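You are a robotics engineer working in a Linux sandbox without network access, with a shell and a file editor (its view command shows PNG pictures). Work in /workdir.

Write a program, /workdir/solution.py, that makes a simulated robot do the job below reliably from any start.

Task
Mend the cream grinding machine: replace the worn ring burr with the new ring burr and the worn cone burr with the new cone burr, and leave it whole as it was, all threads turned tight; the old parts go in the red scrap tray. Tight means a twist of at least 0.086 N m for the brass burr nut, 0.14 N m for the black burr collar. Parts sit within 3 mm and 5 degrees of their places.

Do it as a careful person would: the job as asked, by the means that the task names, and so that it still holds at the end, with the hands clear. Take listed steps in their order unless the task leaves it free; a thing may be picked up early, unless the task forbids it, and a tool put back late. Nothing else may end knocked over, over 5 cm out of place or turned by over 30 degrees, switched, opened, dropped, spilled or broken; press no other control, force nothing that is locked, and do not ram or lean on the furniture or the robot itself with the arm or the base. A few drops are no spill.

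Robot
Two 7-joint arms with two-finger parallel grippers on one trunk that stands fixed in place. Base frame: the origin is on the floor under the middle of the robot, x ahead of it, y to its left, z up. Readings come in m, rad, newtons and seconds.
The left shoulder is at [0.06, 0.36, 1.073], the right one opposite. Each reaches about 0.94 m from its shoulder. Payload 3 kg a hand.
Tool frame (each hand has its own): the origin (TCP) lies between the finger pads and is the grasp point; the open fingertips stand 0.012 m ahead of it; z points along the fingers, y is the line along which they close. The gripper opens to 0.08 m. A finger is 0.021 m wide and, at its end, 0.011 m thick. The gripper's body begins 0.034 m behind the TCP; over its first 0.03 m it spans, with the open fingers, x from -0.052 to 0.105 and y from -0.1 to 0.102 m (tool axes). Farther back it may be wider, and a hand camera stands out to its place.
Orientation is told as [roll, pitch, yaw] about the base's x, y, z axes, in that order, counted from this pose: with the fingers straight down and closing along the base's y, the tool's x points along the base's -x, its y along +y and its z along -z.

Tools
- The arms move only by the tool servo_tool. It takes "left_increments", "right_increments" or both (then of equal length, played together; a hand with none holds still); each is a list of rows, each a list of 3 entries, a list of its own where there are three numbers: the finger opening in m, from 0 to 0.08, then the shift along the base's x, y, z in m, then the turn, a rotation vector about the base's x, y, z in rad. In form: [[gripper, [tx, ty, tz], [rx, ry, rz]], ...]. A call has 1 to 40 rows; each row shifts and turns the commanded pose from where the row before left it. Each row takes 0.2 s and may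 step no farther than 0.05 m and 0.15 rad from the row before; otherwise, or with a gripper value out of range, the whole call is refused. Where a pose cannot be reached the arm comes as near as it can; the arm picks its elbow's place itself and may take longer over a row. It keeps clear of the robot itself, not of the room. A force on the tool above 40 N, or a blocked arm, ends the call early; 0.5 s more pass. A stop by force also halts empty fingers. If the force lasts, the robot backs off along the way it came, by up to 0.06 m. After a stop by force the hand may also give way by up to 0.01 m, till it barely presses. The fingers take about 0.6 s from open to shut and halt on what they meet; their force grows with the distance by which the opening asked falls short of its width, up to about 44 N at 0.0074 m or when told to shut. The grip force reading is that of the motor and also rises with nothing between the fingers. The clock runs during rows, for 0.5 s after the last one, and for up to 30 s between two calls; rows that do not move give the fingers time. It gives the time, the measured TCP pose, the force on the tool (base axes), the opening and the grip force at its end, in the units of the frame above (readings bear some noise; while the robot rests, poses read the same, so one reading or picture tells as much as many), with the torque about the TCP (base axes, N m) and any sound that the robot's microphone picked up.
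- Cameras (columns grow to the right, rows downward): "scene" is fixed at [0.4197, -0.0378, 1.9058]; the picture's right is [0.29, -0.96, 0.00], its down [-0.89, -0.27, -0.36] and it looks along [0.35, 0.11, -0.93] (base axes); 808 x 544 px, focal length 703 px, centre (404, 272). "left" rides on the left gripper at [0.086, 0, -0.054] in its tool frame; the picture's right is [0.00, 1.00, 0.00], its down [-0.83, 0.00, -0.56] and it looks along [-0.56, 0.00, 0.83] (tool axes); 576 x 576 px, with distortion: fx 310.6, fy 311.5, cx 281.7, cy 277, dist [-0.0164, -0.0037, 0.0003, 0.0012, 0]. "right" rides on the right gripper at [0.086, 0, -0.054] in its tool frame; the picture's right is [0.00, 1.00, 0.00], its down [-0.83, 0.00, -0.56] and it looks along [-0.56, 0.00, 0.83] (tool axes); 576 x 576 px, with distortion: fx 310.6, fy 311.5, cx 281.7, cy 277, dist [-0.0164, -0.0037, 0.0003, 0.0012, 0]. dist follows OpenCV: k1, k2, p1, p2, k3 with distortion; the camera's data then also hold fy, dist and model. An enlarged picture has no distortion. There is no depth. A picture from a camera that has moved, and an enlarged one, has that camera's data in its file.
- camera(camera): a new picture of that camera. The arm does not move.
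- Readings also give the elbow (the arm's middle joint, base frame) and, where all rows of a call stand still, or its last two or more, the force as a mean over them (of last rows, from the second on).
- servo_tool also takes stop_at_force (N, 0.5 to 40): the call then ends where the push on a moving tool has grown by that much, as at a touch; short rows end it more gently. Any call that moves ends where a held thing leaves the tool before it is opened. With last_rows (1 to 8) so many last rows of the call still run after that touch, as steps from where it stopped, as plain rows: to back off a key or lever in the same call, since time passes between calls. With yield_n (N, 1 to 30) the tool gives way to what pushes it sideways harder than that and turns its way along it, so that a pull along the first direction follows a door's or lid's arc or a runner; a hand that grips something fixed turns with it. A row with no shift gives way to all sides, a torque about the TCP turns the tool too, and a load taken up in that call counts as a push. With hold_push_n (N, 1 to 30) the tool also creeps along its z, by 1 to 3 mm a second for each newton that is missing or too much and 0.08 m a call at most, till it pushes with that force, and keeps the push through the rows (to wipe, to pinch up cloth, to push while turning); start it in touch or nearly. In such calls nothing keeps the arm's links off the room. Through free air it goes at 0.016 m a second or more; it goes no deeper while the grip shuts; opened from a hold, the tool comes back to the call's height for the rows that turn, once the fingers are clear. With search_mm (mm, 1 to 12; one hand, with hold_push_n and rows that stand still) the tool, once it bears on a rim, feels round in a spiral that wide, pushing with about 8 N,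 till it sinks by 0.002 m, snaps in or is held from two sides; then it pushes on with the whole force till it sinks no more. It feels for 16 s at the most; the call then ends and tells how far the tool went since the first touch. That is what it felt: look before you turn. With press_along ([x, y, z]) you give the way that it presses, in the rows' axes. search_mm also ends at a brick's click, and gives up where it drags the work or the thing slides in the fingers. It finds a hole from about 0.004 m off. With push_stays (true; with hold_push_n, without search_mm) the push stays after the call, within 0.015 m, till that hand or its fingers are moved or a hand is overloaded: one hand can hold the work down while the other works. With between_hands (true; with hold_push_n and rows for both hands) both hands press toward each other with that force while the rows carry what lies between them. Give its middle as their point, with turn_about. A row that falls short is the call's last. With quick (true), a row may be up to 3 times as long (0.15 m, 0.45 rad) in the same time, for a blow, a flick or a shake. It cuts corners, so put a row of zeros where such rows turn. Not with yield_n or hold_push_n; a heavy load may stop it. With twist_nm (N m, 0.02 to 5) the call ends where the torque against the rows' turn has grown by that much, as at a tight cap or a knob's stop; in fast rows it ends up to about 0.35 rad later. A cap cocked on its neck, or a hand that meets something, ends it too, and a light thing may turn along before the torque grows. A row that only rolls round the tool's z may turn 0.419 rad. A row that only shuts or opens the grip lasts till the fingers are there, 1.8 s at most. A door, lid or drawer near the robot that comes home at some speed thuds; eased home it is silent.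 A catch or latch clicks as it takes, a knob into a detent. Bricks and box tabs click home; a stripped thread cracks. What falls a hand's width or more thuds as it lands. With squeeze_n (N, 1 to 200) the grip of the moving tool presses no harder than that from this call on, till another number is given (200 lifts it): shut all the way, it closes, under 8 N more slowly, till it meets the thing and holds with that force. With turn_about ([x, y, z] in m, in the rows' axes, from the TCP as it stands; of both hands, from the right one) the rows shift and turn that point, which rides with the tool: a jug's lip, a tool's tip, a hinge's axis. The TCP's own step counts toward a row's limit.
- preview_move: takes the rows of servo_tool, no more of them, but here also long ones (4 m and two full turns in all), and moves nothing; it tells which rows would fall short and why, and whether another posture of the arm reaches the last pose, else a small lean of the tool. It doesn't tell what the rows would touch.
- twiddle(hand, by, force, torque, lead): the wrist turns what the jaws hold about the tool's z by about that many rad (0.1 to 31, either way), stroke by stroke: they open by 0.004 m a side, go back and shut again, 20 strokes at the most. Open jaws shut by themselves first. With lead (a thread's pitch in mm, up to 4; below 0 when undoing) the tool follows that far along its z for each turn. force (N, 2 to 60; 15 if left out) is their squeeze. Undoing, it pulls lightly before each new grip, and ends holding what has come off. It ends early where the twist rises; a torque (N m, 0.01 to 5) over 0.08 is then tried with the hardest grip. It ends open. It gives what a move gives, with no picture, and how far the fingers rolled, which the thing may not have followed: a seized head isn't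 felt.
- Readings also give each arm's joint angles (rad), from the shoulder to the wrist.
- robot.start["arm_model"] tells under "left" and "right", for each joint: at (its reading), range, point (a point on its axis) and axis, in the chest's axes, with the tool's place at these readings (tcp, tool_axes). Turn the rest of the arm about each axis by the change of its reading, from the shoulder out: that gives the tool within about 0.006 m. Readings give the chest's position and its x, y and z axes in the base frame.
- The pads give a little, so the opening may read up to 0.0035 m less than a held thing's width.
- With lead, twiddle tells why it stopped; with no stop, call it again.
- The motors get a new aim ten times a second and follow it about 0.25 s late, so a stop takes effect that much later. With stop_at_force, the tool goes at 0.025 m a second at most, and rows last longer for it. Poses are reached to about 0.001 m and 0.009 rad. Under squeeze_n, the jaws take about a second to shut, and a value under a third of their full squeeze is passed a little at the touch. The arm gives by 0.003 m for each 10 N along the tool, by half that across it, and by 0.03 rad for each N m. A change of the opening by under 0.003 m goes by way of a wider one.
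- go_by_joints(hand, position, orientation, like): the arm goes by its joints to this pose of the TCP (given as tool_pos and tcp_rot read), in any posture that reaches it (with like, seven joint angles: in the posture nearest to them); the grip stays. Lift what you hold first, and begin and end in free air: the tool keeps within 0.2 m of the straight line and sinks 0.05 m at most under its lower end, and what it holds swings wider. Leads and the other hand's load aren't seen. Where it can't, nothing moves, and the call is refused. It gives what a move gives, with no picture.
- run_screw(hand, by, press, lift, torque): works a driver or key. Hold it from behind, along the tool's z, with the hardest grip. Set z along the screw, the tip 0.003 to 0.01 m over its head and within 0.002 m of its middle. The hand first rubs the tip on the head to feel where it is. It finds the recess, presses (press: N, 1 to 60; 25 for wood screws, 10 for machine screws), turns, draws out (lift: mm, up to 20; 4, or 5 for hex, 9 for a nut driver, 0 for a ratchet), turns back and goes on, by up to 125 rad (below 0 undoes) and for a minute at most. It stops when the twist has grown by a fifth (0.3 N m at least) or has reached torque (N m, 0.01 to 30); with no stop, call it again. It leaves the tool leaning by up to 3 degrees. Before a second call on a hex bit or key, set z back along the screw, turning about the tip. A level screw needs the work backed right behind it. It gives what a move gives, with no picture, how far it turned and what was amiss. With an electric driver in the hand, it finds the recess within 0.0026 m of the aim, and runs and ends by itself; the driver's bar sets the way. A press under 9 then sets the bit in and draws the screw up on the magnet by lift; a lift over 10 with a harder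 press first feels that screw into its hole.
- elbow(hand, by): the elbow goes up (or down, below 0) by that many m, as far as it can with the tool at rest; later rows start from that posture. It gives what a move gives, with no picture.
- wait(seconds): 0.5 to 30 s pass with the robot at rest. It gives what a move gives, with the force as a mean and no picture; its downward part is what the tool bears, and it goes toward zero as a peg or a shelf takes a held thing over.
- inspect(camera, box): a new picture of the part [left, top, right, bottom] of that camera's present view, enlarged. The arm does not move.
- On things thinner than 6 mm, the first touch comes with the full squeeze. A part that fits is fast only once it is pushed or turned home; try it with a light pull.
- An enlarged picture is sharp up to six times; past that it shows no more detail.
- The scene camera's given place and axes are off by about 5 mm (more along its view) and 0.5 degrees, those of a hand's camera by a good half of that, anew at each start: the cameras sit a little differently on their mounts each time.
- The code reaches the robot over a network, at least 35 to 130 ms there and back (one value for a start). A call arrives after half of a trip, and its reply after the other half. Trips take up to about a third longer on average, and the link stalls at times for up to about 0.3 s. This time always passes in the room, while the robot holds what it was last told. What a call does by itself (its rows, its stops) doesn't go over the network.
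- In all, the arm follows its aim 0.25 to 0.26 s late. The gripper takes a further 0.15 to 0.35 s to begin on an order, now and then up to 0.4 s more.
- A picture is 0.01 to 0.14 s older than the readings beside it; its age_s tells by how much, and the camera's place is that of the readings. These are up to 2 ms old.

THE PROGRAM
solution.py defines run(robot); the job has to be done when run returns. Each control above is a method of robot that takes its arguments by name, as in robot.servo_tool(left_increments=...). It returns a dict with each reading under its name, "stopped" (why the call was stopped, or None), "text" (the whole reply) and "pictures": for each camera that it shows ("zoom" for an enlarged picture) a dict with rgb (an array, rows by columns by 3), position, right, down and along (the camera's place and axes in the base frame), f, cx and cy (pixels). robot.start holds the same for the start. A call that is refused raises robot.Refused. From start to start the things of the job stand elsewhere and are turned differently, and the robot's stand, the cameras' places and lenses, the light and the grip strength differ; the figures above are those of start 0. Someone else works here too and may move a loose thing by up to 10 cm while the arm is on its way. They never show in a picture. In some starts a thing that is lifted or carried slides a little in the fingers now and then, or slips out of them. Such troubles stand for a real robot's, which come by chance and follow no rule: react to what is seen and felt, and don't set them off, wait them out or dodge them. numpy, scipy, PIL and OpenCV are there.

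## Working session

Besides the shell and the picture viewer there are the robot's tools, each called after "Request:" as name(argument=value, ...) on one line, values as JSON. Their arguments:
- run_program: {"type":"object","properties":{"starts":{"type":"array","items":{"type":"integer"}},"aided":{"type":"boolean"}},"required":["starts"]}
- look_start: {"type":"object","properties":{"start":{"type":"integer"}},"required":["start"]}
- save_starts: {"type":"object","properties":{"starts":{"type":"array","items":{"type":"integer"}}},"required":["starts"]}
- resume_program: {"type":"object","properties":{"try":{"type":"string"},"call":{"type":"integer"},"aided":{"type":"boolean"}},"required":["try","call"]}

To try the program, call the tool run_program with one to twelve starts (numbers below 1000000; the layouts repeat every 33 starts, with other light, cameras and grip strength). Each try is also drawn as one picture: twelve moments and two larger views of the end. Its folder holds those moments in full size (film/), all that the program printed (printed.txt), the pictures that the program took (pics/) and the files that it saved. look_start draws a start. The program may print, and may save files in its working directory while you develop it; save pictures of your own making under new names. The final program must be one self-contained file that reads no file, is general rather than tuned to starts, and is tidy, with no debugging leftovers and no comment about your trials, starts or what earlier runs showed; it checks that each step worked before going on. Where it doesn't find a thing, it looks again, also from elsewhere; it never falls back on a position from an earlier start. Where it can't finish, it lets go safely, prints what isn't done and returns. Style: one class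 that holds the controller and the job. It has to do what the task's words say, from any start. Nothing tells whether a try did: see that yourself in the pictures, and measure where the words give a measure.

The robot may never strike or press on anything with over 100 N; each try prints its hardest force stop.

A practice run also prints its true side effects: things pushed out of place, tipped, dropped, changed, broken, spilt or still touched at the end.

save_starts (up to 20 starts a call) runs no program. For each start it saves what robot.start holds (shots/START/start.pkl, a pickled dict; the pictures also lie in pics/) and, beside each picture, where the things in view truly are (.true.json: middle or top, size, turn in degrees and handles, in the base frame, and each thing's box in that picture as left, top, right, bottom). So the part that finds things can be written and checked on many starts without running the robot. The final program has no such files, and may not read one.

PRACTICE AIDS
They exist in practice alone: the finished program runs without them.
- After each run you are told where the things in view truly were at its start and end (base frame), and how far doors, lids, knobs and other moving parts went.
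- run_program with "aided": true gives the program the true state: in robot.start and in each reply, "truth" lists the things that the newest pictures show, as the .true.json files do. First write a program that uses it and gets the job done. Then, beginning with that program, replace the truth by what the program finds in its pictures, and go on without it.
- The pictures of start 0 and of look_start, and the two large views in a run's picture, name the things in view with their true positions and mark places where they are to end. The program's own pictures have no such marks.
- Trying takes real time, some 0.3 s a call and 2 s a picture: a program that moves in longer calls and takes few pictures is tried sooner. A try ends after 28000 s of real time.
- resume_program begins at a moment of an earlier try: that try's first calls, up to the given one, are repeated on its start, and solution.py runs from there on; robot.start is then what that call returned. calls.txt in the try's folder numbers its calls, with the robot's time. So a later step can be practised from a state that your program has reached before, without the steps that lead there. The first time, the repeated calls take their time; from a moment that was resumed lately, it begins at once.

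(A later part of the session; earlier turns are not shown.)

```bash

    def righting_pose(self, hand, name):
        """How to grip a part that leans or lies, so that a turn about the closing line rights it."""
        shape = shape_of(name)
        foot, axis = self.loose[name]
        opening = shape["width"] + 0.02
        low, high = self.turns_of(hand, foot, 2)
        poses, askew = [], []
        for half_turns in range(-3, 4):
            yaw = np.arctan2(axis[1], axis[0]) + np.pi * half_turns
            lean = lean_of(axis) * (-1) ** half_turns
            for pitch in [lean] * (abs(lean) < 0.8) + list(np.linspace(-0.8, 0.8, 17)):
                if low < yaw < high:
                    poses.append([0, 0, 0, 0, pitch, yaw])
                    askew.append(lean - pitch)
        poses, askew = np.array(poses), np.array(askew)
        poses[:, :3] = foot + (shape["grip"] - 0.006) * axis - 0.006 * tool_axes(poses)[..., 2]
        tips = self.hand_points(poses, opening)[0]
        lift = np.maximum(np.max(self.ground(tips) + 0.002 - tips[..., 2], 1), 0)
        poses[:, 2] += lift
        remains = np.abs(askew + np.clip(-askew, *LOW_PITCH_RANGE))
        return self.handiest(hand, poses, opening, target=name,
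                             cost=0.015 * np.abs(askew) + 0.004 * (askew != 0) + 0.03 * remains + lift)

    def righting_pitches(self, hand):
        """Pitches of the tool at which the held part can be set down, the best first."""
        axis = self.in_hand[hand][1]
        askew = np.arctan2(-axis[0], -axis[2])
        if abs(askew) < 0.1:
            return [0.0, -0.15, 0.15]
        best = np.clip(-askew, *LOW_PITCH_RANGE)
        return [best, best + 0.2 * np.sign(askew), best - 0.2 * np.sign(askew)]

    def bare_board(self, name, gap):
        """Places on the board at which a part stands this far from all else."""
        radius = shape_of(name)["radius"]
        halves = np.array(BOARD_HALF) - radius - 0.01
        spots = self.board + lattice((*halves, 0.0), 0.012) @ turned(self.board_yaw).T
        spots = spots[~within(spots, self.tray, self.tray_yaw, TRAY_HALF)]
        gaps = self.distance(raised(spots, 0.005), self.obstacles(without=(name,))) - radius
        return spots[gaps > gap], gaps[gaps > gap]

    def spot_merits(self, name, takers):
        """Places to set a part down at, and how well each keeps it out of the way."""
        shape = shape_of(name)
        spots, gaps = self.bare_board(name, 0.012)
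        merit = np.minimum(gaps, 0.075) - 0.1 * np.linalg.norm(spots - self.machine, axis=1)
        for other, (foot, _) in self.loose.items():
            if other == name or (self.in_tray(other) and name != "hopper"):
                continue
            wanted = 0.17 if "hopper" in (name, other) else 0.1
            merit -= 0.5 * np.maximum(wanted - np.linalg.norm(spots - foot, axis=1), 0)
            options = [option for option in (self.pick_pose(h, other) for h in HANDS) if option]
            if options and not self.in_tray(other):
                pose = max(options, key=lambda option: option[0])[1]
                points = np.hstack(self.hand_points(pose[None], 0.08))[0]
                points = points[points[:, 2] < self.machine[2] + shape["height"] + 0.01]
                near = np.linalg.norm(spots[:, None, :2] - points[:, :2], axis=2).min(1, initial=1)
                merit[near < shape["radius"] + 0.015] -= 0.1
        tcp = np.c_[raised(spots, shape["grip"]), np.zeros((len(spots), 3))]
        spare = {hand: self.reach(hand, tcp) for hand in HANDS}
        if len(self.fitters()) == 1 and name in OLD_BUILD and name in NEW_BUILD:
            merit -= np.maximum(np.minimum(*spare.values()) + 0.04, 0)  # where burrs change hands
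        merit[np.max([spare[hand] for hand in takers], 0) < 0.012] -= 1.0
        return spots, merit

    def free_spot(self, hand, name, takers):
        """The pose in which to set the held part down so that one of the takers can fetch it."""
        shape = shape_of(name)
        opening = shape["width"] + 0.02
        spots, merit = self.spot_merits(name, takers)
        options = []
        for rank, pitch in enumerate(self.righting_pitches(hand)):
            found = 0
            for k in np.argsort(-merit):
                place = raised(spots[k], shape["grip"])
                here = self.handiest(hand, self.poses_at(hand, place, opening, [(0.0, pitch)]),
                                     opening, target=name)
                if here is None:
                    continue
                later = [self.handiest(h, self.poses_at(h, place, opening), opening, target=name)
                         for h in takers]
                later = max([option[0] for option in later if option], default=-0.25)
                options.append((merit[k] + 2 * (here[0] + later) - 0.1 * (rank > 0), here[1]))
                found += 1 if later > -0.25 else 0.1
                if found >= 12:
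                    break
            if options and max(option[0] for option in options) > -0.1:
                break
        return max(options, key=lambda option: option[0])[1] if options else None

    def tray_pose(self, hand, name):
        """The pose in which to set a worn part into the tray, or None if there is none."""
        shape = shape_of(name)
        opening = shape["width"] + 0.012
        pitch = self.righting_pitches(hand)[0]
        first = not any(self.in_tray(other) for other in self.loose)
        options = []
        for spot in lattice((0.017, 0.041, 0.0), 0.008):
            place = raised(self.tray + turned(self.tray_yaw) @ spot, TRAY_FLOOR + shape["grip"])
            poses = self.poses_at(hand, place, opening, [(r, p + pitch) for r, p in SLIGHT])
            option = self.handiest(hand, poses, opening, load=name)
            if option:
                options.append((option[0] + 0.5 * first * abs(spot[1]), option[1]))
        return max(options, key=lambda option: option[0])[1] if options else None

    def in_tray(self, name):
        if name not in self.loose:
            return False
        foot, axis = self.loose[name]
        middle = foot + axis * shape_of(name)["height"] / 2
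        return within(middle, self.tray, self.tray_yaw, np.array(TRAY_HALF) - 0.012)

    def go(self, hand, goal, target=None):
        """Rise as high as needed, cross over and sink to the goal. False if that was cut short."""
        other = HANDS[hand == "left"]
        if np.linalg.norm(self.aim[other][:3] - self.rest[other][:3]) > 0.02 \
                and goal is not self.rest[hand]:
            self.go(other, self.rest[other])
        start, load = self.aim[hand], self.held[hand]
        share = np.linspace(0, 1, 25)[:, None]
        opening = max(self.opening[hand], self.now[hand + "_width"])
        at_ends = self.room(hand, np.array([start, goal]), opening, target, load)
        for level in np.arange(min(start[2], goal[2]), self.machine[2] + 0.45, 0.01):
            ends = np.array([start, goal])
            ends[:, 2] = np.maximum(ends[:, 2], level)
            ends = np.array([self.within_reach(hand, end) for end in ends])
            way = ends[0] + share * (ends[1] - ends[0])
            progress = share[:, 0] * np.linalg.norm((ends[1] - ends[0]) * [1, 1, 0, 0.1, 0.1, 0.1])
            needed = np.minimum(at_ends[0] + 0.3 * progress, at_ends[1] + 0.3 * progress[::-1])
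            if np.all(self.room(hand, way, opening, target, load) >= np.minimum(needed - 0.001, 0.018)):
                break
        if load is None:
            return self.travel(hand, [*ends, goal], speed=0.22, settle=2) is None
        stop = self.travel(hand, ends, speed=0.15, settle=0) or self.travel(hand, goal, 0.06, settle=2)
        return stop is None and self.holds(hand, load)
EOF
cat > src/30_see.py <<'EOF'

    # ------------------------------------------------------------------ seeing

    def view(self, camera, picture):
        view = prepared(picture, *self.mount_error[camera])
        view.update(eye=view["eye"] + self.bias[camera], camera=camera)
        return view

    def picture(self, camera):
        return self.view(camera, self.robot.camera(camera=camera)["pictures"][camera])

    def lens_at(self, hand, pose):
        """The hand's camera as it stands in this pose."""
        place, axes = self.mount[hand]
        return dict(self.lens[hand], eye=pose[:3] + tool_axes(pose) @ place,
                    axes=axes @ tool_axes(pose).T)

    def close_up(self, camera, middle, radius):
        """An enlarged picture of a ball round a point, or of what lies nearest to it."""
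        lens = self.lens_at(camera, self.measured(camera)) if camera in HANDS else self.lens[camera]
        rows, columns = lens["rgb"].shape[:2]
        pixel = project(lens, middle)
        half = np.clip(lens["f"] * radius / abs((middle - lens["eye"]) @ lens["axes"][2]), 48, 270)
        x, y = np.clip([pixel.real, pixel.imag], half, [columns - half, rows - half])
        box = [int(edge) for edge in (x - half, y - half, x + half, y + half)]
        return self.view(camera, self.robot.inspect(camera=camera, box=box)["pictures"]["zoom"])

    def view_pose(self, hand, point, distance, pitch, yaw, aside=0.0):
        """The pose in which the camera has the point ahead of it, or this angle aside."""
        pose = np.array([0, 0, 0, 0, pitch, yaw], float)
        lens = self.lens_at(hand, pose)
        pose[:3] = point - lens["eye"] - distance * np.array([np.sin(aside), 0, np.cos(aside)]) @ lens["axes"]
        return pose

    def in_sight(self, eye, point, without=()):
        """Whether nothing stands between the eye and a point."""
        way = point + (eye - point) * np.linspace(0, 0.6, 40)[:, None]
        return self.distance(way, self.obstacles(without)[:-1]).min() > 0

    def look_over(self, hand, point, distance, without=()):
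        """Take the hand to where it has a free view of the point. False if it can't."""
        poses = np.array([self.view_pose(hand, point, distance, pitch, self.azimuth(hand, point) + yaw)
                          for yaw in (0, -0.9, 0.9, -1.7, 1.7, sum(YAW_RANGE[hand]) * 2)
                          for pitch in (0.3, 0.55)])
        fit = (self.reach(hand, poses) > 0.005) & (self.room(hand, poses, 0.08) > 0.03)
        for pose in poses[fit]:
            if self.in_sight(self.lens_at(hand, pose)["eye"], raised(point, 0.01), without):
                self.opening[hand] = 0.08
                return self.go(hand, pose)
        return False

    def find_machine(self):
        """Get a first idea of where the machine stands."""
        stack = stack_of(("collar", "hopper"))
        for attempt, level in enumerate((0.75, 0.75, 0.72, 0.78)):
            sightings = [(*sweep(self.picture(camera), stack, np.array([0.72, 0, level]), (0.25, 0.45)),
                          camera) for camera in self.lens]
            for _, foot, camera in sorted(sightings, key=lambda sighting: -sighting[0]):
                view = self.close_up(camera, raised(foot, 0.16), 0.09)
                foot, _, seen = locate(view, stack, foot, UP, (0.005, 0.008, 0.001))
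                if seen > 0.6:
                    self.machine = foot
                    return
            for hand, side in zip(HANDS, (1, -1)):
                pose = [0.5, side * (0.22 + 0.04 * attempt), 1.2, 0, 0, -side * 0.25 * (attempt + 1)]
                self.travel(hand, np.array(pose), settle=2)
        raise RuntimeError("the machine is nowhere to be seen")

    def calibration_poses(self, hand, point, count):
        """Poses from which a look at the point tells most about the camera's mount."""
        poses = np.array([self.view_pose(hand, point, *view) for view in itertools.product(
            (0.17, 0.25), (-0.3, 0.0, 0.4), self.azimuth(hand, point) + np.linspace(-1.8, 1.8, 7),
            (-0.3, 0.0, 0.3))])
        poses = poses[(self.reach(hand, poses) > 0.01) & (self.room(hand, poses, 0.08) > 0.025)]
        gains = []
        for pose in poses:
            lens = self.lens_at(hand, pose)
            seen = lens["axes"] @ (point - lens["eye"])
            slope = np.hstack([lens["axes"], np.eye(3), 2 * np.cross(np.eye(3), seen)])
            slope *= np.array([[1.0], [1.0], [0.15]]) / seen[2]
            gains.append(slope.T @ slope)
        known, chosen = np.eye(9) * 0.02, []
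        for _ in range(count):
            k = int(np.argmin([np.trace(np.linalg.inv(known + gain)) for gain in gains]))
            known, gains[k] = known + gains[k], 0 * gains[k]
            chosen.append(poses[k])
        return chosen

    def calibrate(self, hand):
        """Look at the hopper from many sides. Puts the camera right; gives the machine's foot."""
        stack = stack_of(("collar", "hopper"))
        foot, sightings = self.machine, []
        poses = self.calibration_poses(hand, raised(foot, 0.18), 10)
        overview = self.view_pose(hand, raised(foot, 0.17), 0.3, 0.0, self.azimuth(hand, foot))
        for pose in [overview, *sorted(poses[:6], key=lambda pose: pose[5]), *poses[6:]]:
            if pose is not overview:
                pose[:3] += foot - self.machine
            self.go(hand, self.within_reach(hand, pose))
            doubt = 0.002 if sightings else 0.01
            view = self.close_up(hand, raised(foot, 0.17), 0.06 + 2.5 * doubt)
            found, _, seen = locate(view, stack, foot, UP, (doubt, doubt, 0.0001))
            if seen > 0.6:
                foot, _, _ = locate(view, stack, found, UP, (0.003, 0.003, 0.0001))
                sightings.append((view, raised(foot, 0.17)))
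            if len(sightings) == 7:
                middle, *self.mount_error[hand] = mount_error(sightings)
                return raised(middle, -0.17)
        raise RuntimeError(f"the {hand} camera does not make out the machine")

    def survey(self):
        """Find the machine, the board, the tray and the new burrs."""
        self.find_machine()
        views = []
        for hand, side in zip(HANDS, (1, -1)):
            foot = self.calibrate(hand)
            if views:
                self.bias[hand] = self.machine - foot
                self.aim[hand] = self.aim[hand] + np.r_[self.bias[hand], 0, 0, 0]
            else:
                self.machine = foot
            pose = self.view_pose(hand, self.machine + [0.02, 0.17 * side, 0], 0.4, 0.3, 0.0)
            self.go(hand, self.within_reach(hand, pose))
            views.append(self.picture(hand))
        body = np.vstack([rectangle(0.049, 0.049, 0.111), rectangle(0.07, 0.0525, 0.012, -0.018)])
        self.machine_yaw = fit_flat(views, body, self.machine, (0, 0), np.radians(range(-180, 180, 4)))[1]
        self.board, self.board_yaw, seen = fit_flat(
            views, rectangle(*BOARD_HALF, 0.0), self.machine, (0.08, 0.12),
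            self.machine_yaw + np.linspace(-0.1, 0.1, 9))
        if seen < 0.5:
            raise RuntimeError("the board cannot be made out")
        for view in views:
            pixels = project(view, self.board + lattice((0.12, 0.3, 0.0), 0.01) @ turned(self.board_yaw).T)
            colours = sample(view["rgb"], pixels[in_picture(view, pixels)])[0]
            self.board_tint[view["camera"]] = np.median(tint(colours), 0)
        if not any(self.spot_tray(view) for view in views[::-1]) and not any(
                self.spot_tray(self.picture(hand)) for hand in self.viewpoints()):
            raise RuntimeError("the scrap tray is nowhere to be seen")
        for name in ("new ring", "new cone"):
            self.search(name)

    def spot_tray(self, view):
        """Look for the red tray in a picture. True if it is there."""
        red = (tint(view["rgb"]) - self.board_tint[view["camera"]])[..., 1] > 0.45
        _, _, sizes, middles = cv2.connectedComponentsWithStats(red.astype(np.uint8))
        for k in 1 + np.argsort(-sizes[1:, cv2.CC_STAT_AREA])[:2]:
            guess = raised(on_level(view, complex(*middles[k]), self.machine[2] + 0.015), -0.015)
            rim = rectangle(*np.array(TRAY_HALF) - 0.0015, TRAY_HEIGHT)
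            middle, yaw, seen = fit_flat([view], rim, guess, (0.03, 0.03), np.radians(range(-90, 90, 4)))
            if seen > 0.45:
                self.tray, self.tray_yaw = middle, yaw
                return True
        return False

    def likeness(self, view, name):
        """For each pixel, how like the part's its colour is."""
        mean, spread = TINTS[name.split()[0]]
        apart = (tint(view["rgb"]) - self.board_tint[view["camera"]] - mean) / spread
        return np.exp(-0.5 * np.sum(apart ** 2, -1)).astype(np.float32)

    def has_colour(self, view, name, foot, axis):
        """Whether the picture has the part's colour where it would show the part."""
        mask = covered(view, surface(name, foot, axis))
        return mask.any() and self.likeness(view, name)[mask].mean() > 0.08

    def look_at(self, hand, name, foot, axis, doubt):
        """Look closely for a loose part near this place. True if it is there."""
        shape, piece = shape_of(name), [(kind_of(name), 0.0)]
        middle = foot + axis * shape["height"] / 2
        view = self.close_up(hand, middle, np.hypot(shape["radius"], shape["height"] / 2) + 3 * doubt)
        found = locate(view, piece, foot, axis, (doubt, 0.002, 0.05))
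        expected = np.linalg.norm(found[0] - foot) < 0.003 and name in self.loose
        if found[2] < 0.8 and self.has_colour(view, name, foot, axis):
            other = locate_any_way_up(view, kind_of(name), middle, doubt)
            if other[2] > max(found[2] + 0.08, 0.65) and self.has_colour(view, name, *other[:2]):
                found = other
        foot, axis, seen = found
        if seen < (0.45 if expected else 0.65) or not self.has_colour(view, name, foot, axis):
            return False
        if kind_of(name) == "ring" and axis[2] < 0:
            foot, axis = foot + axis * shape["height"], -axis
        if lean_of(axis) < 0.1 and abs(foot[2] - self.ground(foot)) < 0.005:
            foot[2] = self.ground(foot)
            foot, axis = locate(view, piece, foot, UP, (0.002, 0.0005, 0.001))[0], UP
        self.loose[name] = (foot, axis)
        return True

    def spot_part(self, hand, name):
        """Look for a loose part anywhere in the hand's view. True if it is there."""
        shape = shape_of(name)
        view = self.picture(hand)
        halves = np.array(BOARD_HALF) + (0.12, 0.2)
        spots = self.board + lattice((*halves, 0.0), 0.002) @ turned(self.board_yaw).T
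        spots[:, 2] = self.ground(spots)
        pixels = project(view, raised(spots, shape["height"] / 2)).reshape(2 * int(halves[0] / 0.002) + 1, -1)
        others = self.obstacles(without=(name,))[:-1]
        ranked = []
        for k, score in blobs(sample(self.likeness(view, name), pixels), shape["radius"] / 0.002)[:25]:
            middle = raised(spots[k], shape["height"] / 2)
            if self.distance(middle, others) > 0.004 and self.in_sight(view["eye"], middle, (name,)):
                marks = placed_outline(view, [(kind_of(name), 0.0)], spots[k], UP)
                shifts = lattice((0.009, 0.009, 0.0), 0.0015)
                fit = match(view, marks, shifts, 1.2)
                ranked.append((score + fit.max(), spots[k] + 0.5 * shifts[np.argmax(fit)]))
        ranked.sort(key=lambda pair: -pair[0])
        return any(self.look_at(hand, name, foot, UP, 0.006) for _, foot in ranked[:3])

    def viewpoints(self, near=None):
        """Take a hand to one good view after another, and give that hand each time."""
        looks = [] if near is None else [(near, 0.3)]
        looks += [(self.board + turned(self.board_yaw) @ (x, y, 0), distance) for x, y, distance in (
            (0, 0.17, 0.38), (0, -0.17, 0.38), (0.1, 0, 0.3), (-0.14, 0, 0.3), (0.08, 0.1, 0.26),
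            (-0.05, 0.1, 0.26), (0, -0.1, 0.26), (0, 0.36, 0.32), (0, -0.36, 0.32))]
        for point, distance in looks:
            for hand in sorted(HANDS, key=lambda h: np.linalg.norm(self.shoulder[h] - point)):
                if self.look_over(hand, point, distance):
                    yield hand
                    break

    def search(self, name, near=None):
        """Look everywhere for a part."""
        self.loose.pop(name, None)
        if not any(self.spot_part(hand, name) for hand in self.viewpoints(near)):
            raise RuntimeError(f"the {name} is nowhere to be seen")

    def look_at_machine(self, hand, name):
        """A close picture of the machine's top, from over a part that is or may be on it."""
        shape = shape_of(name)
        top = shape["seat"] + shape["height"]
        pose = np.r_[raised(self.machine, max(top, 0.15) + 0.04), 0, 0, self.azimuth(hand, self.machine)]
        self.set_fingers(hand, 0.08)
        self.go(hand, self.within_reach(hand, pose))
        top = max(top, 0.165)
        return self.close_up(hand, raised(self.machine, (top + 0.112) / 2), (top - 0.112) / 2 + 0.024)

    def place_machine(self, view):
        """Measure the machine's place anew. True if it shows the parts that it is thought to."""
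        pieces = stack_of(self.fitted[3:]) or BARE_MACHINE + stack_of(self.fitted)
        foot, _, seen = locate(view, pieces, self.machine, UP, (0.0015, 0.0003, 0.0001))
        if seen > 0.6:
            self.machine = np.r_[foot[:2], self.machine[2]]
        return seen > 0.6

    def find_on_machine(self, hand, name, secured=False):
        """Look whether a part is on the machine. If it is home and was secured, it is fitted."""
        shape, piece = shape_of(name), [(kind_of(name), 0.0)]
        view = self.look_at_machine(hand, name)
        home = raised(self.machine, shape["seat"])
        sightings = []
        for lift in np.arange(0, shape["clear"] - shape["seat"], 0.008):
            below = [(kind, seat - shape["seat"] - lift)
                     for kind, seat in BARE_MACHINE + stack_of(self.fitted)]
            found = locate(view, piece, raised(home, lift), UP,
                           (0.002, 0.003, 0.09) if lift else (0.001, 0.002, 0.04), below)
            if found[0][2] > home[2] - 0.003 and self.has_colour(view, name, *found[:2]):
                sightings.append(found)
                if found[2] > 0.8:
                    break
        foot, axis, seen = max(sightings, key=lambda found: found[2], default=(home, UP, 0.0))
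        self.perched.pop(name, None)
        if seen < 0.58:
            return self.look_at(hand, name, raised(self.machine, 0.115), UP, 0.018)
        if secured and np.linalg.norm(foot - home) < 0.002 and lean_of(axis) < 0.06:
            self.fitted.append(name)
            self.place_machine(view)
        else:
            self.perched[name] = foot
        return True

    def look_in_hand(self, hand, name):
        """Measure how the held part sits in the fingers. Gives its foot and its axis."""
        shape, piece = shape_of(name), [(kind_of(name), 0.0)]
        pose = self.measured(hand)
        axes = tool_axes(pose)
        foot, axis = pose[:3] + axes @ self.in_hand[hand][0], axes @ self.in_hand[hand][1]
        middle = foot + axis * shape["height"] / 2
        view = self.close_up(hand, middle, np.hypot(shape["radius"], shape["height"] / 2) + 0.012)
        found = locate(view, piece, foot, axis, (0.002, 0.003, 0.05))
        if found[2] < 0.7:
            found = max(found, locate(view, piece, foot, axis, (0.004, 0.005, 0.15)), key=lambda f: f[2])
        if found[2] > 0.55:
            foot, axis, _ = found
            self.in_hand[hand] = ((foot - pose[:3]) @ axes, axis @ axes)
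        return foot, axis
EOF
cat > src/40_job.py <<'EOF'

    # ------------------------------------------------------------------ threads

    def roll(self, hand, angle, pitch, rate=0.35, **options):
        """Turn about the shaft (anticlockwise above 0) and follow the thread."""
        goal = self.aim[hand] + [0, 0, pitch * angle / (2 * np.pi), 0, 0, angle]
        return self.travel(hand, goal, turn=rate, **options)

    def regrip(self, hand, name, yaw, squeeze=30):
        """Let go of a threaded part, turn the hand back and grip again."""
        self.release(hand)
        self.travel(hand, np.r_[self.machine[:2], self.aim[hand][2], 0, 0, self.aim[hand][5]], settle=0)
        self.roll(hand, yaw - self.aim[hand][5], 0.0, rate=0.41)
        return self.grip(hand, name, squeeze)

    def comes_free(self, hand):
        """Pull lightly. True if the part follows; otherwise the hand is back where it was."""
        before = self.aim[hand]
        if not self.feel(hand, 0.006, force=5.0, speed=0.008) and self.force(hand)[2] > -4.0:
            return True
        self.travel(hand, before, speed=0.02)
        return False

    def unscrew(self, hand, name):
        """Undo the gripped part. True once it is off its thread and still held."""
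        shape = shape_of(name)
        low, high = self.turns_of(hand, self.machine, 2)
        self.roll(hand, 0.7, shape["pitch"], rate=0.1, settle=0)
        for _ in range(2 * shape["turns"] + 3):
            self.roll(hand, high - self.aim[hand][5], shape["pitch"])
            if not self.holds(hand, name):
                return False
            if self.comes_free(hand):
                return True
            if not self.regrip(hand, name, low):
                return False
        return False

    def screw_down(self, hand, name):
        """Run the gripped part, which rests on its thread, down and tighten it."""
        shape = shape_of(name)
        low, high = self.turns_of(hand, self.machine, 2)
        self.travel(hand, raised(self.aim[hand], -0.001), speed=0.005)
        for stroke in range(2 * shape["turns"] + 3):
            stop = self.roll(hand, low - self.aim[hand][5], shape["pitch"], rate=0.3,
                             twist_nm=0.6 * shape["twists"][-1])
            if stroke == 0 and self.comes_free(hand):
                return False
            if not self.regrip(hand, name, high, 200 if stop else 30):
                return False
            if stop and self.tighten(hand, name):
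                return True
        return False

    def tighten(self, hand, name):
        """Turn on slowly till the twist is there. True if it was felt on two fresh grips."""
        shape = shape_of(name)
        start = self.aim[hand][5]
        for twist in shape["twists"]:
            for _ in range(2):
                stop = self.roll(hand, -0.8, shape["pitch"], rate=0.03, twist_nm=twist)
                self.regrip(hand, name, start, 200)
                if "torque" not in (stop or ""):
                    break
            else:
                print(f"the {name} holds against a twist of {twist} N m")
                return True
        return False

    # ------------------------------------------------------------------ handling the parts

    def take(self, hand, name, foot, axis):
        """Note that the hand has a part; the pads have centred it."""
        pose = self.measured(hand)
        foot, axis = np.array([foot - pose[:3], axis]) @ tool_axes(pose) * (1, 0, 1)
        self.held[hand], self.in_hand[hand] = name, (foot, axis / np.linalg.norm(axis))
        self.loose.pop(name, None)
        self.perched.pop(name, None)
        if name == "hopper":
            self.hopper_yaw -= pose[5]

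    def let_go(self, hand, rise):
        """Open the fingers and draw the hand up."""
        if self.held[hand] == "hopper":
            self.hopper_yaw += self.aim[hand][5]
        self.release(hand)
        self.travel(hand, self.within_reach(hand, raised(self.aim[hand], rise)), speed=0.08, settle=2)

    def close_on(self, hand, name, pose, squeeze=30):
        """From over a part, feel down to this pose and grip. True if the fingers have it."""
        shape = shape_of(name)
        above = shape["height"] - shape["grip"] + FINGER_TIP + 0.012
        self.opening[hand] = min(shape["width"] + 0.02, 0.08)
        self.home_in(hand, raised(pose, above), 0.001)
        if not self.feel(hand, 0.002 - above, force=4.0, speed=0.025):
            self.home_in(hand, pose, 0.0008)
            if self.grip(hand, name, squeeze):
                return True
            self.set_fingers(hand, shape["width"] + 0.02)
        self.travel(hand, self.within_reach(hand, raised(pose, 0.06)), speed=0.08, settle=2)
        return False

    def lift_off(self, hand, name):
        """Take the topmost part off the machine, so that it hangs in the hand above it."""
        shape = shape_of(name)
        threaded = "pitch" in shape
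        if name in self.fitted:
            if not self.place_machine(self.look_at_machine(hand, name)):
                print(f"the {name} is hard to make out on the machine")
            self.fitted.remove(name)
            self.perched[name] = raised(self.machine, shape["seat"])
        yaw = self.turns_of(hand, self.machine, 2)[0] if threaded else self.azimuth(hand, self.machine)
        pose = np.r_[raised(self.perched[name], shape["grip"]), 0, 0, yaw]
        self.set_fingers(hand, shape["width"] + 0.02)
        if not self.go(hand, self.within_reach(hand, raised(pose, 0.05))) \
                or not self.close_on(hand, name, pose, 200 if threaded else 30):
            return
        top = self.machine[2] + shape["clear"] + shape["grip"] + 0.012
        if (threaded and not self.unscrew(hand, name)) \
                or self.feel(hand, top - self.aim[hand][2], force=12.0, speed=0.025):
            self.set_fingers(hand, shape["width"] + 0.02)
            self.feel(hand, top - self.aim[hand][2], force=12.0, speed=0.025)
            return
        self.take(hand, name, raised(self.measured(hand)[:3], -shape["grip"]), UP)

    def pick(self, hand, name):
        """Pick a loose part up, unless it is no longer where it was."""
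        self.set_fingers(hand, max(shape_of(name)["width"] + 0.02, 0.05))
        for _ in range(3):
            option = self.pick_pose(hand, name)
            if option is None or not self.go(hand, raised(option[1], 0.06)):
                return
            foot, axis = self.loose[name]
            if not self.look_at(hand, name, foot, axis, 0.004):
                return
            moved = self.loose[name][0] - foot
            if np.linalg.norm(moved) < 0.005 and np.linalg.norm(self.loose[name][1] - axis) < 0.1:
                if self.close_on(hand, name, option[1] + np.r_[moved, 0, 0, 0]):
                    self.take(hand, name, *self.loose[name])
                    self.travel(hand, raised(self.aim[hand], 0.03), speed=0.06)
                return

    def set_down(self, hand, name, pose):
        """Lower the held part in this pose till it stands, and let go."""
        if not self.go(hand, raised(pose, 0.04)):
            return
        foot, axis = self.look_in_hand(hand, name)
        shift = (pose[:3] - foot - axis * shape_of(name)["height"] / 2) * (1, 1, 0)
        drop = surface(name, foot, axis)[:, 2].min() - self.ground(pose[:3])
        self.travel(hand, self.within_reach(hand, self.aim[hand] + np.r_[shift, 0, 0, 0]), speed=0.06)
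        start = self.measured(hand)[2]
        self.feel(hand, -drop - 0.012, speed=0.015)
        if not self.holds(hand, name):
            return
        if start - self.measured(hand)[2] < drop - 0.008:
            print(f"something is in the way of the {name}")
            self.travel(hand, raised(self.aim[hand], 0.05), speed=0.06)
            self.check_loose_parts(HANDS[hand == "left"])
            return
        self.loose[name] = (np.r_[pose[:2], self.ground(pose[:3])], UP)
        self.let_go(hand, 0.06)

    def fit(self, hand, name):
        """Put the held part on the machine. It stays in the hand if it will not go on."""
        shape = shape_of(name)
        threaded = "pitch" in shape
        pose = np.r_[raised(self.machine, shape["clear"] + shape["grip"]), 0, 0,
                     self.azimuth(hand, self.machine)]
        if not self.go(hand, raised(pose, 0.018)) or lean_of(self.look_in_hand(hand, name)[1]) > 0.07:
            return
        yaws = self.turns_of(hand, self.machine, 100)
        if threaded:
            pose[5] = yaws[-1]
        elif name == "hopper":
            pose[5] = yaws[np.argmax(np.cos(yaws + self.hopper_yaw))]
        self.roll(hand, pose[5] - self.aim[hand][5], 0.0, rate=0.25)
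        pose[:3] = raised(self.machine, shape["clear"]) - tool_axes(pose) @ self.in_hand[hand][0]
        self.home_in(hand, raised(pose, 0.002), 0.0004)
        home = pose[2] - shape["clear"] + shape["seat"] + shape.get("pitch", 0) * shape.get("turns", 0)
        for attempt in range(4):
            self.feel(hand, home - 0.008 - self.aim[hand][2], force=5.0)
            if self.holds(hand, name) and self.measured(hand)[2] > home + 0.002:
                home = self.measured(hand)[2] - self.look_in_hand(hand, name)[0][2] \
                    + self.machine[2] + shape["seat"] + shape.get("pitch", 0) * shape.get("turns", 0)
            short = self.measured(hand)[2] - home
            if not self.holds(hand, name) or short < 0.002 or attempt == 3:
                break
            self.feel_round(hand, 3)
        if self.holds(hand, name) and short > 0.003:
            self.feel(hand, pose[2] + 0.015 - self.aim[hand][2], force=15.0, speed=0.025)
            if self.holds(hand, name) and self.measured(hand)[2] > pose[2]:
                return
        secured = not threaded or (self.holds(hand, name) and self.screw_down(hand, name))
        self.opening[hand] = shape["width"] + 0.012
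        self.let_go(hand, 0.055)
        self.find_on_machine(hand, name, secured)

    def check_loose_parts(self, hand):
        pass

    def where(self, name):
        if name in self.fitted:
            return "machine"
        if name in self.loose:
            return "tray" if self.in_tray(name) else "board"
        return "shaft" if name in self.perched else None

    def find(self, hand, name):
        """After an attempt to move a part, see where it is now."""
        if name in self.loose and self.look_at(hand, name, *self.loose[name], 0.004):
            return
        near = self.loose.pop(name)[0] if name in self.loose else self.measured(hand)[:3]
        self.set_fingers(hand, 0.08)
        if np.hypot(*(near - self.machine)[:2]) > 0.07 or not self.find_on_machine(hand, name):
            self.search(name, np.r_[near[:2], self.ground(near)])

    def fetch(self, name, takers):
        """Try to get a part into a hand, if possible that of a taker. Gives the hand."""
        if self.where(name) in ("machine", "shaft"):
            hand = self.fitters()[-1]
            self.lift_off(hand, name)
            return hand
        options = {hand: self.pick_pose(hand, name) for hand in HANDS}
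        merits = {hand: option[0] + 0.01 * (hand in takers) for hand, option in options.items() if option}
        if not merits:
            raise RuntimeError(f"neither hand can get at the {name}")
        hand = max(merits, key=merits.get)
        self.pick(hand, name)
        return hand

    def bring(self, name, goal):
        """Get a part to the "board", the "tray" or the "machine", whatever happens on the way."""
        takers = ["right"] if goal == "tray" else self.fitters()
        for _ in range(10):
            if self.where(name) == goal:
                return
            hand = self.fetch(name, takers)
            if self.held[hand] and goal == "machine" and hand in takers \
                    and self.righting_pitches(hand)[0] == 0:
                self.fit(hand, name)
                if self.where(name):
                    continue
            for _ in range(3):
                if self.held[hand] and self.holds(hand, name):
                    pose = self.tray_pose(hand, name) if goal == "tray" and hand in takers else None
                    pose = self.free_spot(hand, name, takers) if pose is None else pose
                    if pose is None:
                        raise RuntimeError(f"there is no room to set the {name} down")
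                    self.set_down(hand, name, pose)
            if self.held[hand]:
                if self.holds(hand, name):
                    raise RuntimeError(f"the {name} cannot be set down")
                print(f"the {name} slipped out of the {hand} hand")
                self.held[hand] = None
            self.find(hand, name)
        raise RuntimeError(f"the {name} did not get to the {goal}")

    def run(self):
        try:
            self.survey()
            for name in reversed(OLD_BUILD):
                self.bring(name, "tray" if name.startswith("worn") else "board")
            for name in NEW_BUILD:
                self.bring(name, "machine")
            print("done")
        except RuntimeError as trouble:
            print("not finished:", trouble)
        for hand in HANDS:
            self.go(hand, self.rest[hand])
EOF
cat > src/90_dev.py <<'EOF'


import json, sys, traceback, builtins, time


class Spy:
    """Development only: logs every call."""
    def __init__(self, robot):
        self.r, self.start, self.Refused, self.job, self.n, self.pics = robot, robot.start, robot.Refused, None, 0, 0
        self.log = open("log.txt", "w")
        self.cpu = time.process_time()

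    def say(self, *a):
        self.log.write(" ".join(str(x) for x in a) + "\n")
        self.log.flush()

    def __getattr__(self, method):
        def call(**k):
            spent = time.process_time() - self.cpu
            r = getattr(self.r, method)(**k)
            self.cpu = time.process_time()
            self.n += 1
            job = self.job
            frames = [f for f in traceback.extract_stack()[:-1] if f.name not in ("run", "<module>", "servo", "travel", "<genexpr>", "<listcomp>", "wrapped")]
            names = [f.name for f in frames]
            where = ">".join(names[names.index("bring") + 1:] if "bring" in names else names[-3:])
            cpu = f" cpu{spent:.1f}" if spent > 1.5 else ""
            if r.get("pictures"):
                for cam, p in r["pictures"].items():
                    h = k.get("camera")
                    meta = {a: (b.tolist() if hasattr(b, "tolist") else b) for a, b in p.items() if a != "rgb"}
                    rec = dict(k=self.pics, call=self.n, tag=where, hand=h, kind=cam, meta=meta, truth=r.get("truth"),
                               pose=job.measured(h).tolist() if h != "scene" else None, width=job.now.get(str(h) + "_width"),
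                               build=list(job.fitted), held=dict(job.held), mount=np.array(job.mount_error[h]).tolist(), bias=job.bias[h].tolist(),
                               machine=None if job.machine is None else job.machine.tolist(), tint=job.board_tint[h].tolist() if h in job.board_tint else None)
                    with open("index.jsonl", "a") as f:
                        f.write(json.dumps(rec) + "\n")
                    self.pics += 1
                    self.truth = r.get("truth") or []
                    self.say(f"  #{self.n} PIC {self.pics - 1} {h} {cam} {where}{cpu}")
            elif method == "servo_tool":
                h = "left" if "left_increments" in k else "right"
                rows = k[h + "_increments"]
                goal = job.aim[h][:3] + np.sum([x[1] for x in rows], 0) - job.bias[h]
                opts = {a: b for a, b in k.items() if "increments" not in a}
                extra = [l for l in r["text"].split("\n") if not l.startswith(("time", "left_", "right_", "chest", "left joints", "right joints", "stops so far"))]
                err = np.round((np.array(r[h + "_tool_pos"]) - goal) * 1000, 1).tolist()
                self.say(f"  #{self.n} {r['time']} {where} {h[0]} n{len(rows)} p{r[h + '_tool_pos']} e{err} r{r[h + '_tcp_rot']} F{r.get(h + '_mean force') or r[h + '_ft_force']} T{r[h + '_torque'][2]} w{r[h + '_width']} g{r[h + '_grasp_force']} {opts or ''} {' | '.join(e[:260] for e in extra)}{cpu}")
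            return r
        return call


def run(robot):
    global print, locate
    spy = Spy(robot)
    job = BurrChange(spy)
    spy.job = job
    np.set_printoptions(precision=4, suppress=True, linewidth=200)

    def print(*a):
        builtins.print(*a)
        spy.say("SAY", *a)
    plain = locate

    def locate(view, pieces, foot, axis, spread, hiding=()):
        found = plain(view, pieces, foot, axis, spread, hiding)
        if sys._getframe(1).f_code.co_name not in ("<listcomp>",):
            true = [(t["name"], t["centre"], t["foot_top_z"][0], t["tilt"]) for t in getattr(spy, "truth", []) if "foot_top_z" in t and pieces[-1][0] in t["name"] and "lid" not in t["name"] and np.hypot(*(t["centre"][:2] - found[0][:2])) < 0.05]
            spy.say("      locate", [p[0] for p in pieces], spread, "foot", found[0], "moved", np.round((found[0] - foot) * 1000, 1), "lean", round(np.degrees(lean_of(found[1])), 1), "seen", round(found[2], 2), true or "")
        return found

    def trace(name):
        inner = getattr(job, name)

        def wrapped(*a, **k):
            if name in ("bring", "fit", "pick", "lift_off", "search", "set_down"):
                spy.say("BEGIN", name, *a)
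            out = inner(*a, **k)
            if name not in ("bring", "fit", "pick", "lift_off", "set_down"):
                spy.say("    ->", name, [x for x in a if isinstance(x, str)], out, *([job.machine, job.machine_yaw, job.board, job.board_yaw, job.tray, job.tray_yaw, job.loose, job.bias, job.mount_error] if name == "survey" else []))
            return out
        setattr(job, name, wrapped)
    for name in "bring fit pick lift_off search set_down look_at spot_part spot_tray has_colour find_on_machine survey calibrate".split():
        trace(name)
    try:
        job.run()
    except Exception:
        print(traceback.format_exc())
EOF
cat > build.sh <<'EOF'
#!/bin/sh
cd /workdir && cat src/00_head.py src/05_pictures.py src/10_motion.py src/20_plan.py src/30_see.py src/40_job.py src/90_dev.py > solution.py && python3 -c "import solution"
EOF
rm src/30_truth.py; sh build.sh; python3 -m pyflakes solution.py 2>&1 | head
```

```text
python3.13: No module named pyflakes
```

```bash
cd /workdir && ls && cat build.sh && wc -l src/* && cat src/00_head.py
```

```text
build.sh
cal.out
cal.pkl
dbg1.py
e1.py
e2.py
e3.py
e4.py
e5.py
e6.py
e7.py
e8.py
idx.py
mont.py
o1
o2
old
pics
plan.out
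plantest.py
pr.sh
prof.py
runs
shots
solution.py
src
start0
t1.py
t10.py
t11.py
t2.py
t3.py
t4.py
t5.py
t6.py
t7.py
t8.py
t9.py
v
vis.py
xlib.py
#!/bin/sh
cd /workdir && cat src/00_head.py src/05_pictures.py src/10_motion.py src/20_plan.py src/30_see.py src/40_job.py src/90_dev.py > solution.py && python3 -c "import solution"
  135 src/00_head.py
  317 src/05_pictures.py
   93 src/10_motion.py
  289 src/20_plan.py
  283 src/30_see.py
  269 src/40_job.py
   88 src/90_dev.py
 1474 total
"""Change the ring burr and the cone burr of the grinding machine.

A tool pose is [x, y, z, roll, pitch, yaw] in the base frame, with the yaw not wrapped.
Every part is round, so its place is the middle of its foot and the direction of its axis.
Things are found by laying their known outlines on the edges of a picture.
"""
import itertools

import cv2
import numpy as np
from scipy.spatial.transform import Rotation

HANDS = ("left", "right")
UP = np.array([0.0, 0.0, 1.0])
TOOL_DOWN = np.diag([-1.0, 1.0, -1.0])
ROW_TIME = 0.2

# The robot, in m and rad.
ARM_LENGTH, WRIST_BACK, WRIST_SIDE = 0.7194, 0.207, 0.088
YAW_RANGE = {"left": (-3.45, 1.9), "right": (-1.9, 3.45)}  # from the line shoulder - hand
LOW_PITCH_RANGE = (-0.45, 0.75)  # how far the hand can lean close to a table
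FINGER_TIP = 0.012
UPRIGHT = [(0.0, 0.0)]  # choices of the tool's roll and pitch
SLIGHT = UPRIGHT + [(0.0, -0.15), (0.0, 0.15), (-0.15, 0.0), (0.15, 0.0)]
PITCHED = [(0.0, pitch / 10) for pitch in range(-5, 6)]
LEANING = [(roll / 10, pitch / 10) for roll in range(-3, 4) for pitch in range(-6, 7)]

# Parts, in m and N m. grip: height of the TCP over the foot; width: between the pads;
# seat: height of the foot over the machine's foot; clear: the same where it is just free of
# the machine; pitch and turns: its thread; twists: those to tighten it with, the best first.
SHAPES = {
    "hopper": dict(radius=0.029, height=0.070, grip=0.043, width=0.058, seat=0.140, clear=0.157),
    "collar": dict(radius=0.030, height=0.038, grip=0.024, width=0.060, seat=0.114, clear=0.157,
                   pitch=0.002, turns=2, twists=(0.22, 0.19, 0.17)),
    "ring": dict(radius=0.023, height=0.024, grip=0.0235, width=0.046, seat=0.112, clear=0.157),
    "nut": dict(radius=0.0105, height=0.016, grip=0.0148, width=0.020, seat=0.139, clear=0.150,
                pitch=0.001, turns=6, twists=(0.16, 0.13, 0.11)),
    "cone": dict(radius=0.016, height=0.024, grip=0.026, width=0.020, seat=0.115, clear=0.150),
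}
OLD_BUILD = ("worn cone", "nut", "worn ring", "collar", "hopper")
NEW_BUILD = ("new cone", "nut", "new ring", "collar", "hopper")
BARE_MACHINE = [("seat", 0.112), ("shaft", 0.112)]

# Half sections in mm: radius, height, and how the circle at that corner shows in a picture.
HIDDEN, SHARP, ROUNDED = range(3)
PROFILES = {
    "hopper": ((0, 0, 0), (24.2, 0.5, 1), (24.2, 12, 0), (29, 22, 2), (29, 62.4, 1), (29, 68.5, 1),
               (27.5, 70, 1), (0, 70, 0)),
    "collar": ((27, 0, 0), (29.8, 0, 1), (29.8, 37, 1), (28.9, 38, 1), (25.5, 38, 1), (24.5, 37, 1),
               (24.5, 26, 0), (19, 26, 1), (19, 22, 1), (27, 22, 0)),
    "ring": ((17, 0, 0), (23, 0.5, 1), (23, 23.5, 1), (16, 24, 0), (12, 10, 0)),
    "nut": ((0, 0, 0), (10.4, 0.6, 1), (10.5, 11.7, 2), (8.95, 15, 1), (0, 16, 0)),
    "cone": ((4.4, 0, 0), (15.5, 0, 1), (15.8, 4.2, 2), (9, 12, 0), (8, 24, 0), (4.4, 24, 1)),
    "seat": ((0, 0, 0), (27, 0, 1), (27, 9, 1), (26, 10, 1), (24.4, 10, 1), (23.3, 9, 1),
             (23.3, 1, 0), (0, 1, 0)),
    "shaft": ((0, 0, 0), (11.9, 2.8, 1), (4, 3, 1), (4, 25, 1), (3, 25, 1), (3, 35, 1), (2, 36, 1),
              (0, 36, 0)),
}
# Brightness, redness and blueness against those of the board: the mean and its spread.
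TINTS = {
    "new": ((-0.15, -0.10, 0.20), (0.45, 0.05, 0.07)),
    "worn": ((-1.45, 0.26, -0.02), (0.4, 0.15, 0.1)),
    "nut": ((-0.55, 0.13, -0.58), (0.45, 0.08, 0.16)),
    "collar": ((-1.45, 0.02, -0.03), (0.4, 0.08, 0.13)),
    "hopper": ((-1.0, 0.10, 0.07), (0.35, 0.12, 0.1)),
}
# Boxes of the machine round its shaft (the spout is at -x): x from and to, y from and to, height.
MACHINE_BOXES = ((-0.054, 0.051, -0.056, 0.051, 0.112), (-0.089, 0.053, -0.053, 0.053, 0.013),
                 (-0.082, -0.05, -0.012, 0.012, 0.104))
BOARD_HALF, BOARD_THICKNESS = (0.155, 0.34), 0.012
TRAY_HALF, TRAY_HEIGHT, TRAY_FLOOR = (0.05, 0.07), 0.026, 0.004


def rotation(pose):
    return Rotation.from_euler("xyz", np.asarray(pose)[..., 3:])


def tool_axes(pose):
    """Matrices whose columns are the tool's x, y and z in the base frame."""
    return rotation(pose).as_matrix() @ TOOL_DOWN


def raised(pose, height):
    pose = np.array(pose, float)
    pose[..., 2] += height
    return pose


def turned(angle):
    """The matrix of a turn about the vertical."""
    return Rotation.from_euler("z", angle).as_matrix()


def standing(axis):
    """The least turn that takes the vertical to this axis, as a matrix."""
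    normal = np.cross(UP, axis)
    size = np.linalg.norm(normal)
    normal = normal / size if size > 1e-9 else np.array([1.0, 0.0, 0.0])
    return Rotation.from_rotvec(normal * np.arctan2(size, axis[2])).as_matrix()


def lean_of(axis):
    return np.arctan2(np.hypot(*axis[:2]), axis[2])


def lattice(halves, step):
    """Points a step apart that fill a box round the origin."""
    lines = [step * np.arange(-int(half / step), int(half / step) + 1) for half in halves]
    return np.stack(np.meshgrid(*lines, indexing="ij"), -1).reshape(-1, len(lines))


def within(points, middle, yaw, halves):
    """Which of the points lie over a level rectangle."""
    return np.all(np.abs((points - middle) @ turned(yaw))[..., :2] < halves, -1)


def kind_of(name):
    return name.split()[-1]


def shape_of(name):
    return SHAPES[kind_of(name)]


def stack_of(names):
    """Parts at their seats, as pieces for an outline."""
    return [(kind_of(name), shape_of(name)["seat"]) for name in names]


def surface(name, foot, axis):
    """Points round the corners of a part."""
    angles = np.linspace(0, 2 * np.pi, 24, endpoint=False)
    points = [np.c_[r * np.cos(angles), r * np.sin(angles), z + 0 * angles]
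              for r, z, _ in PROFILES[kind_of(name)]]
    return foot + np.vstack(points) / 1000 @ standing(axis).T
```

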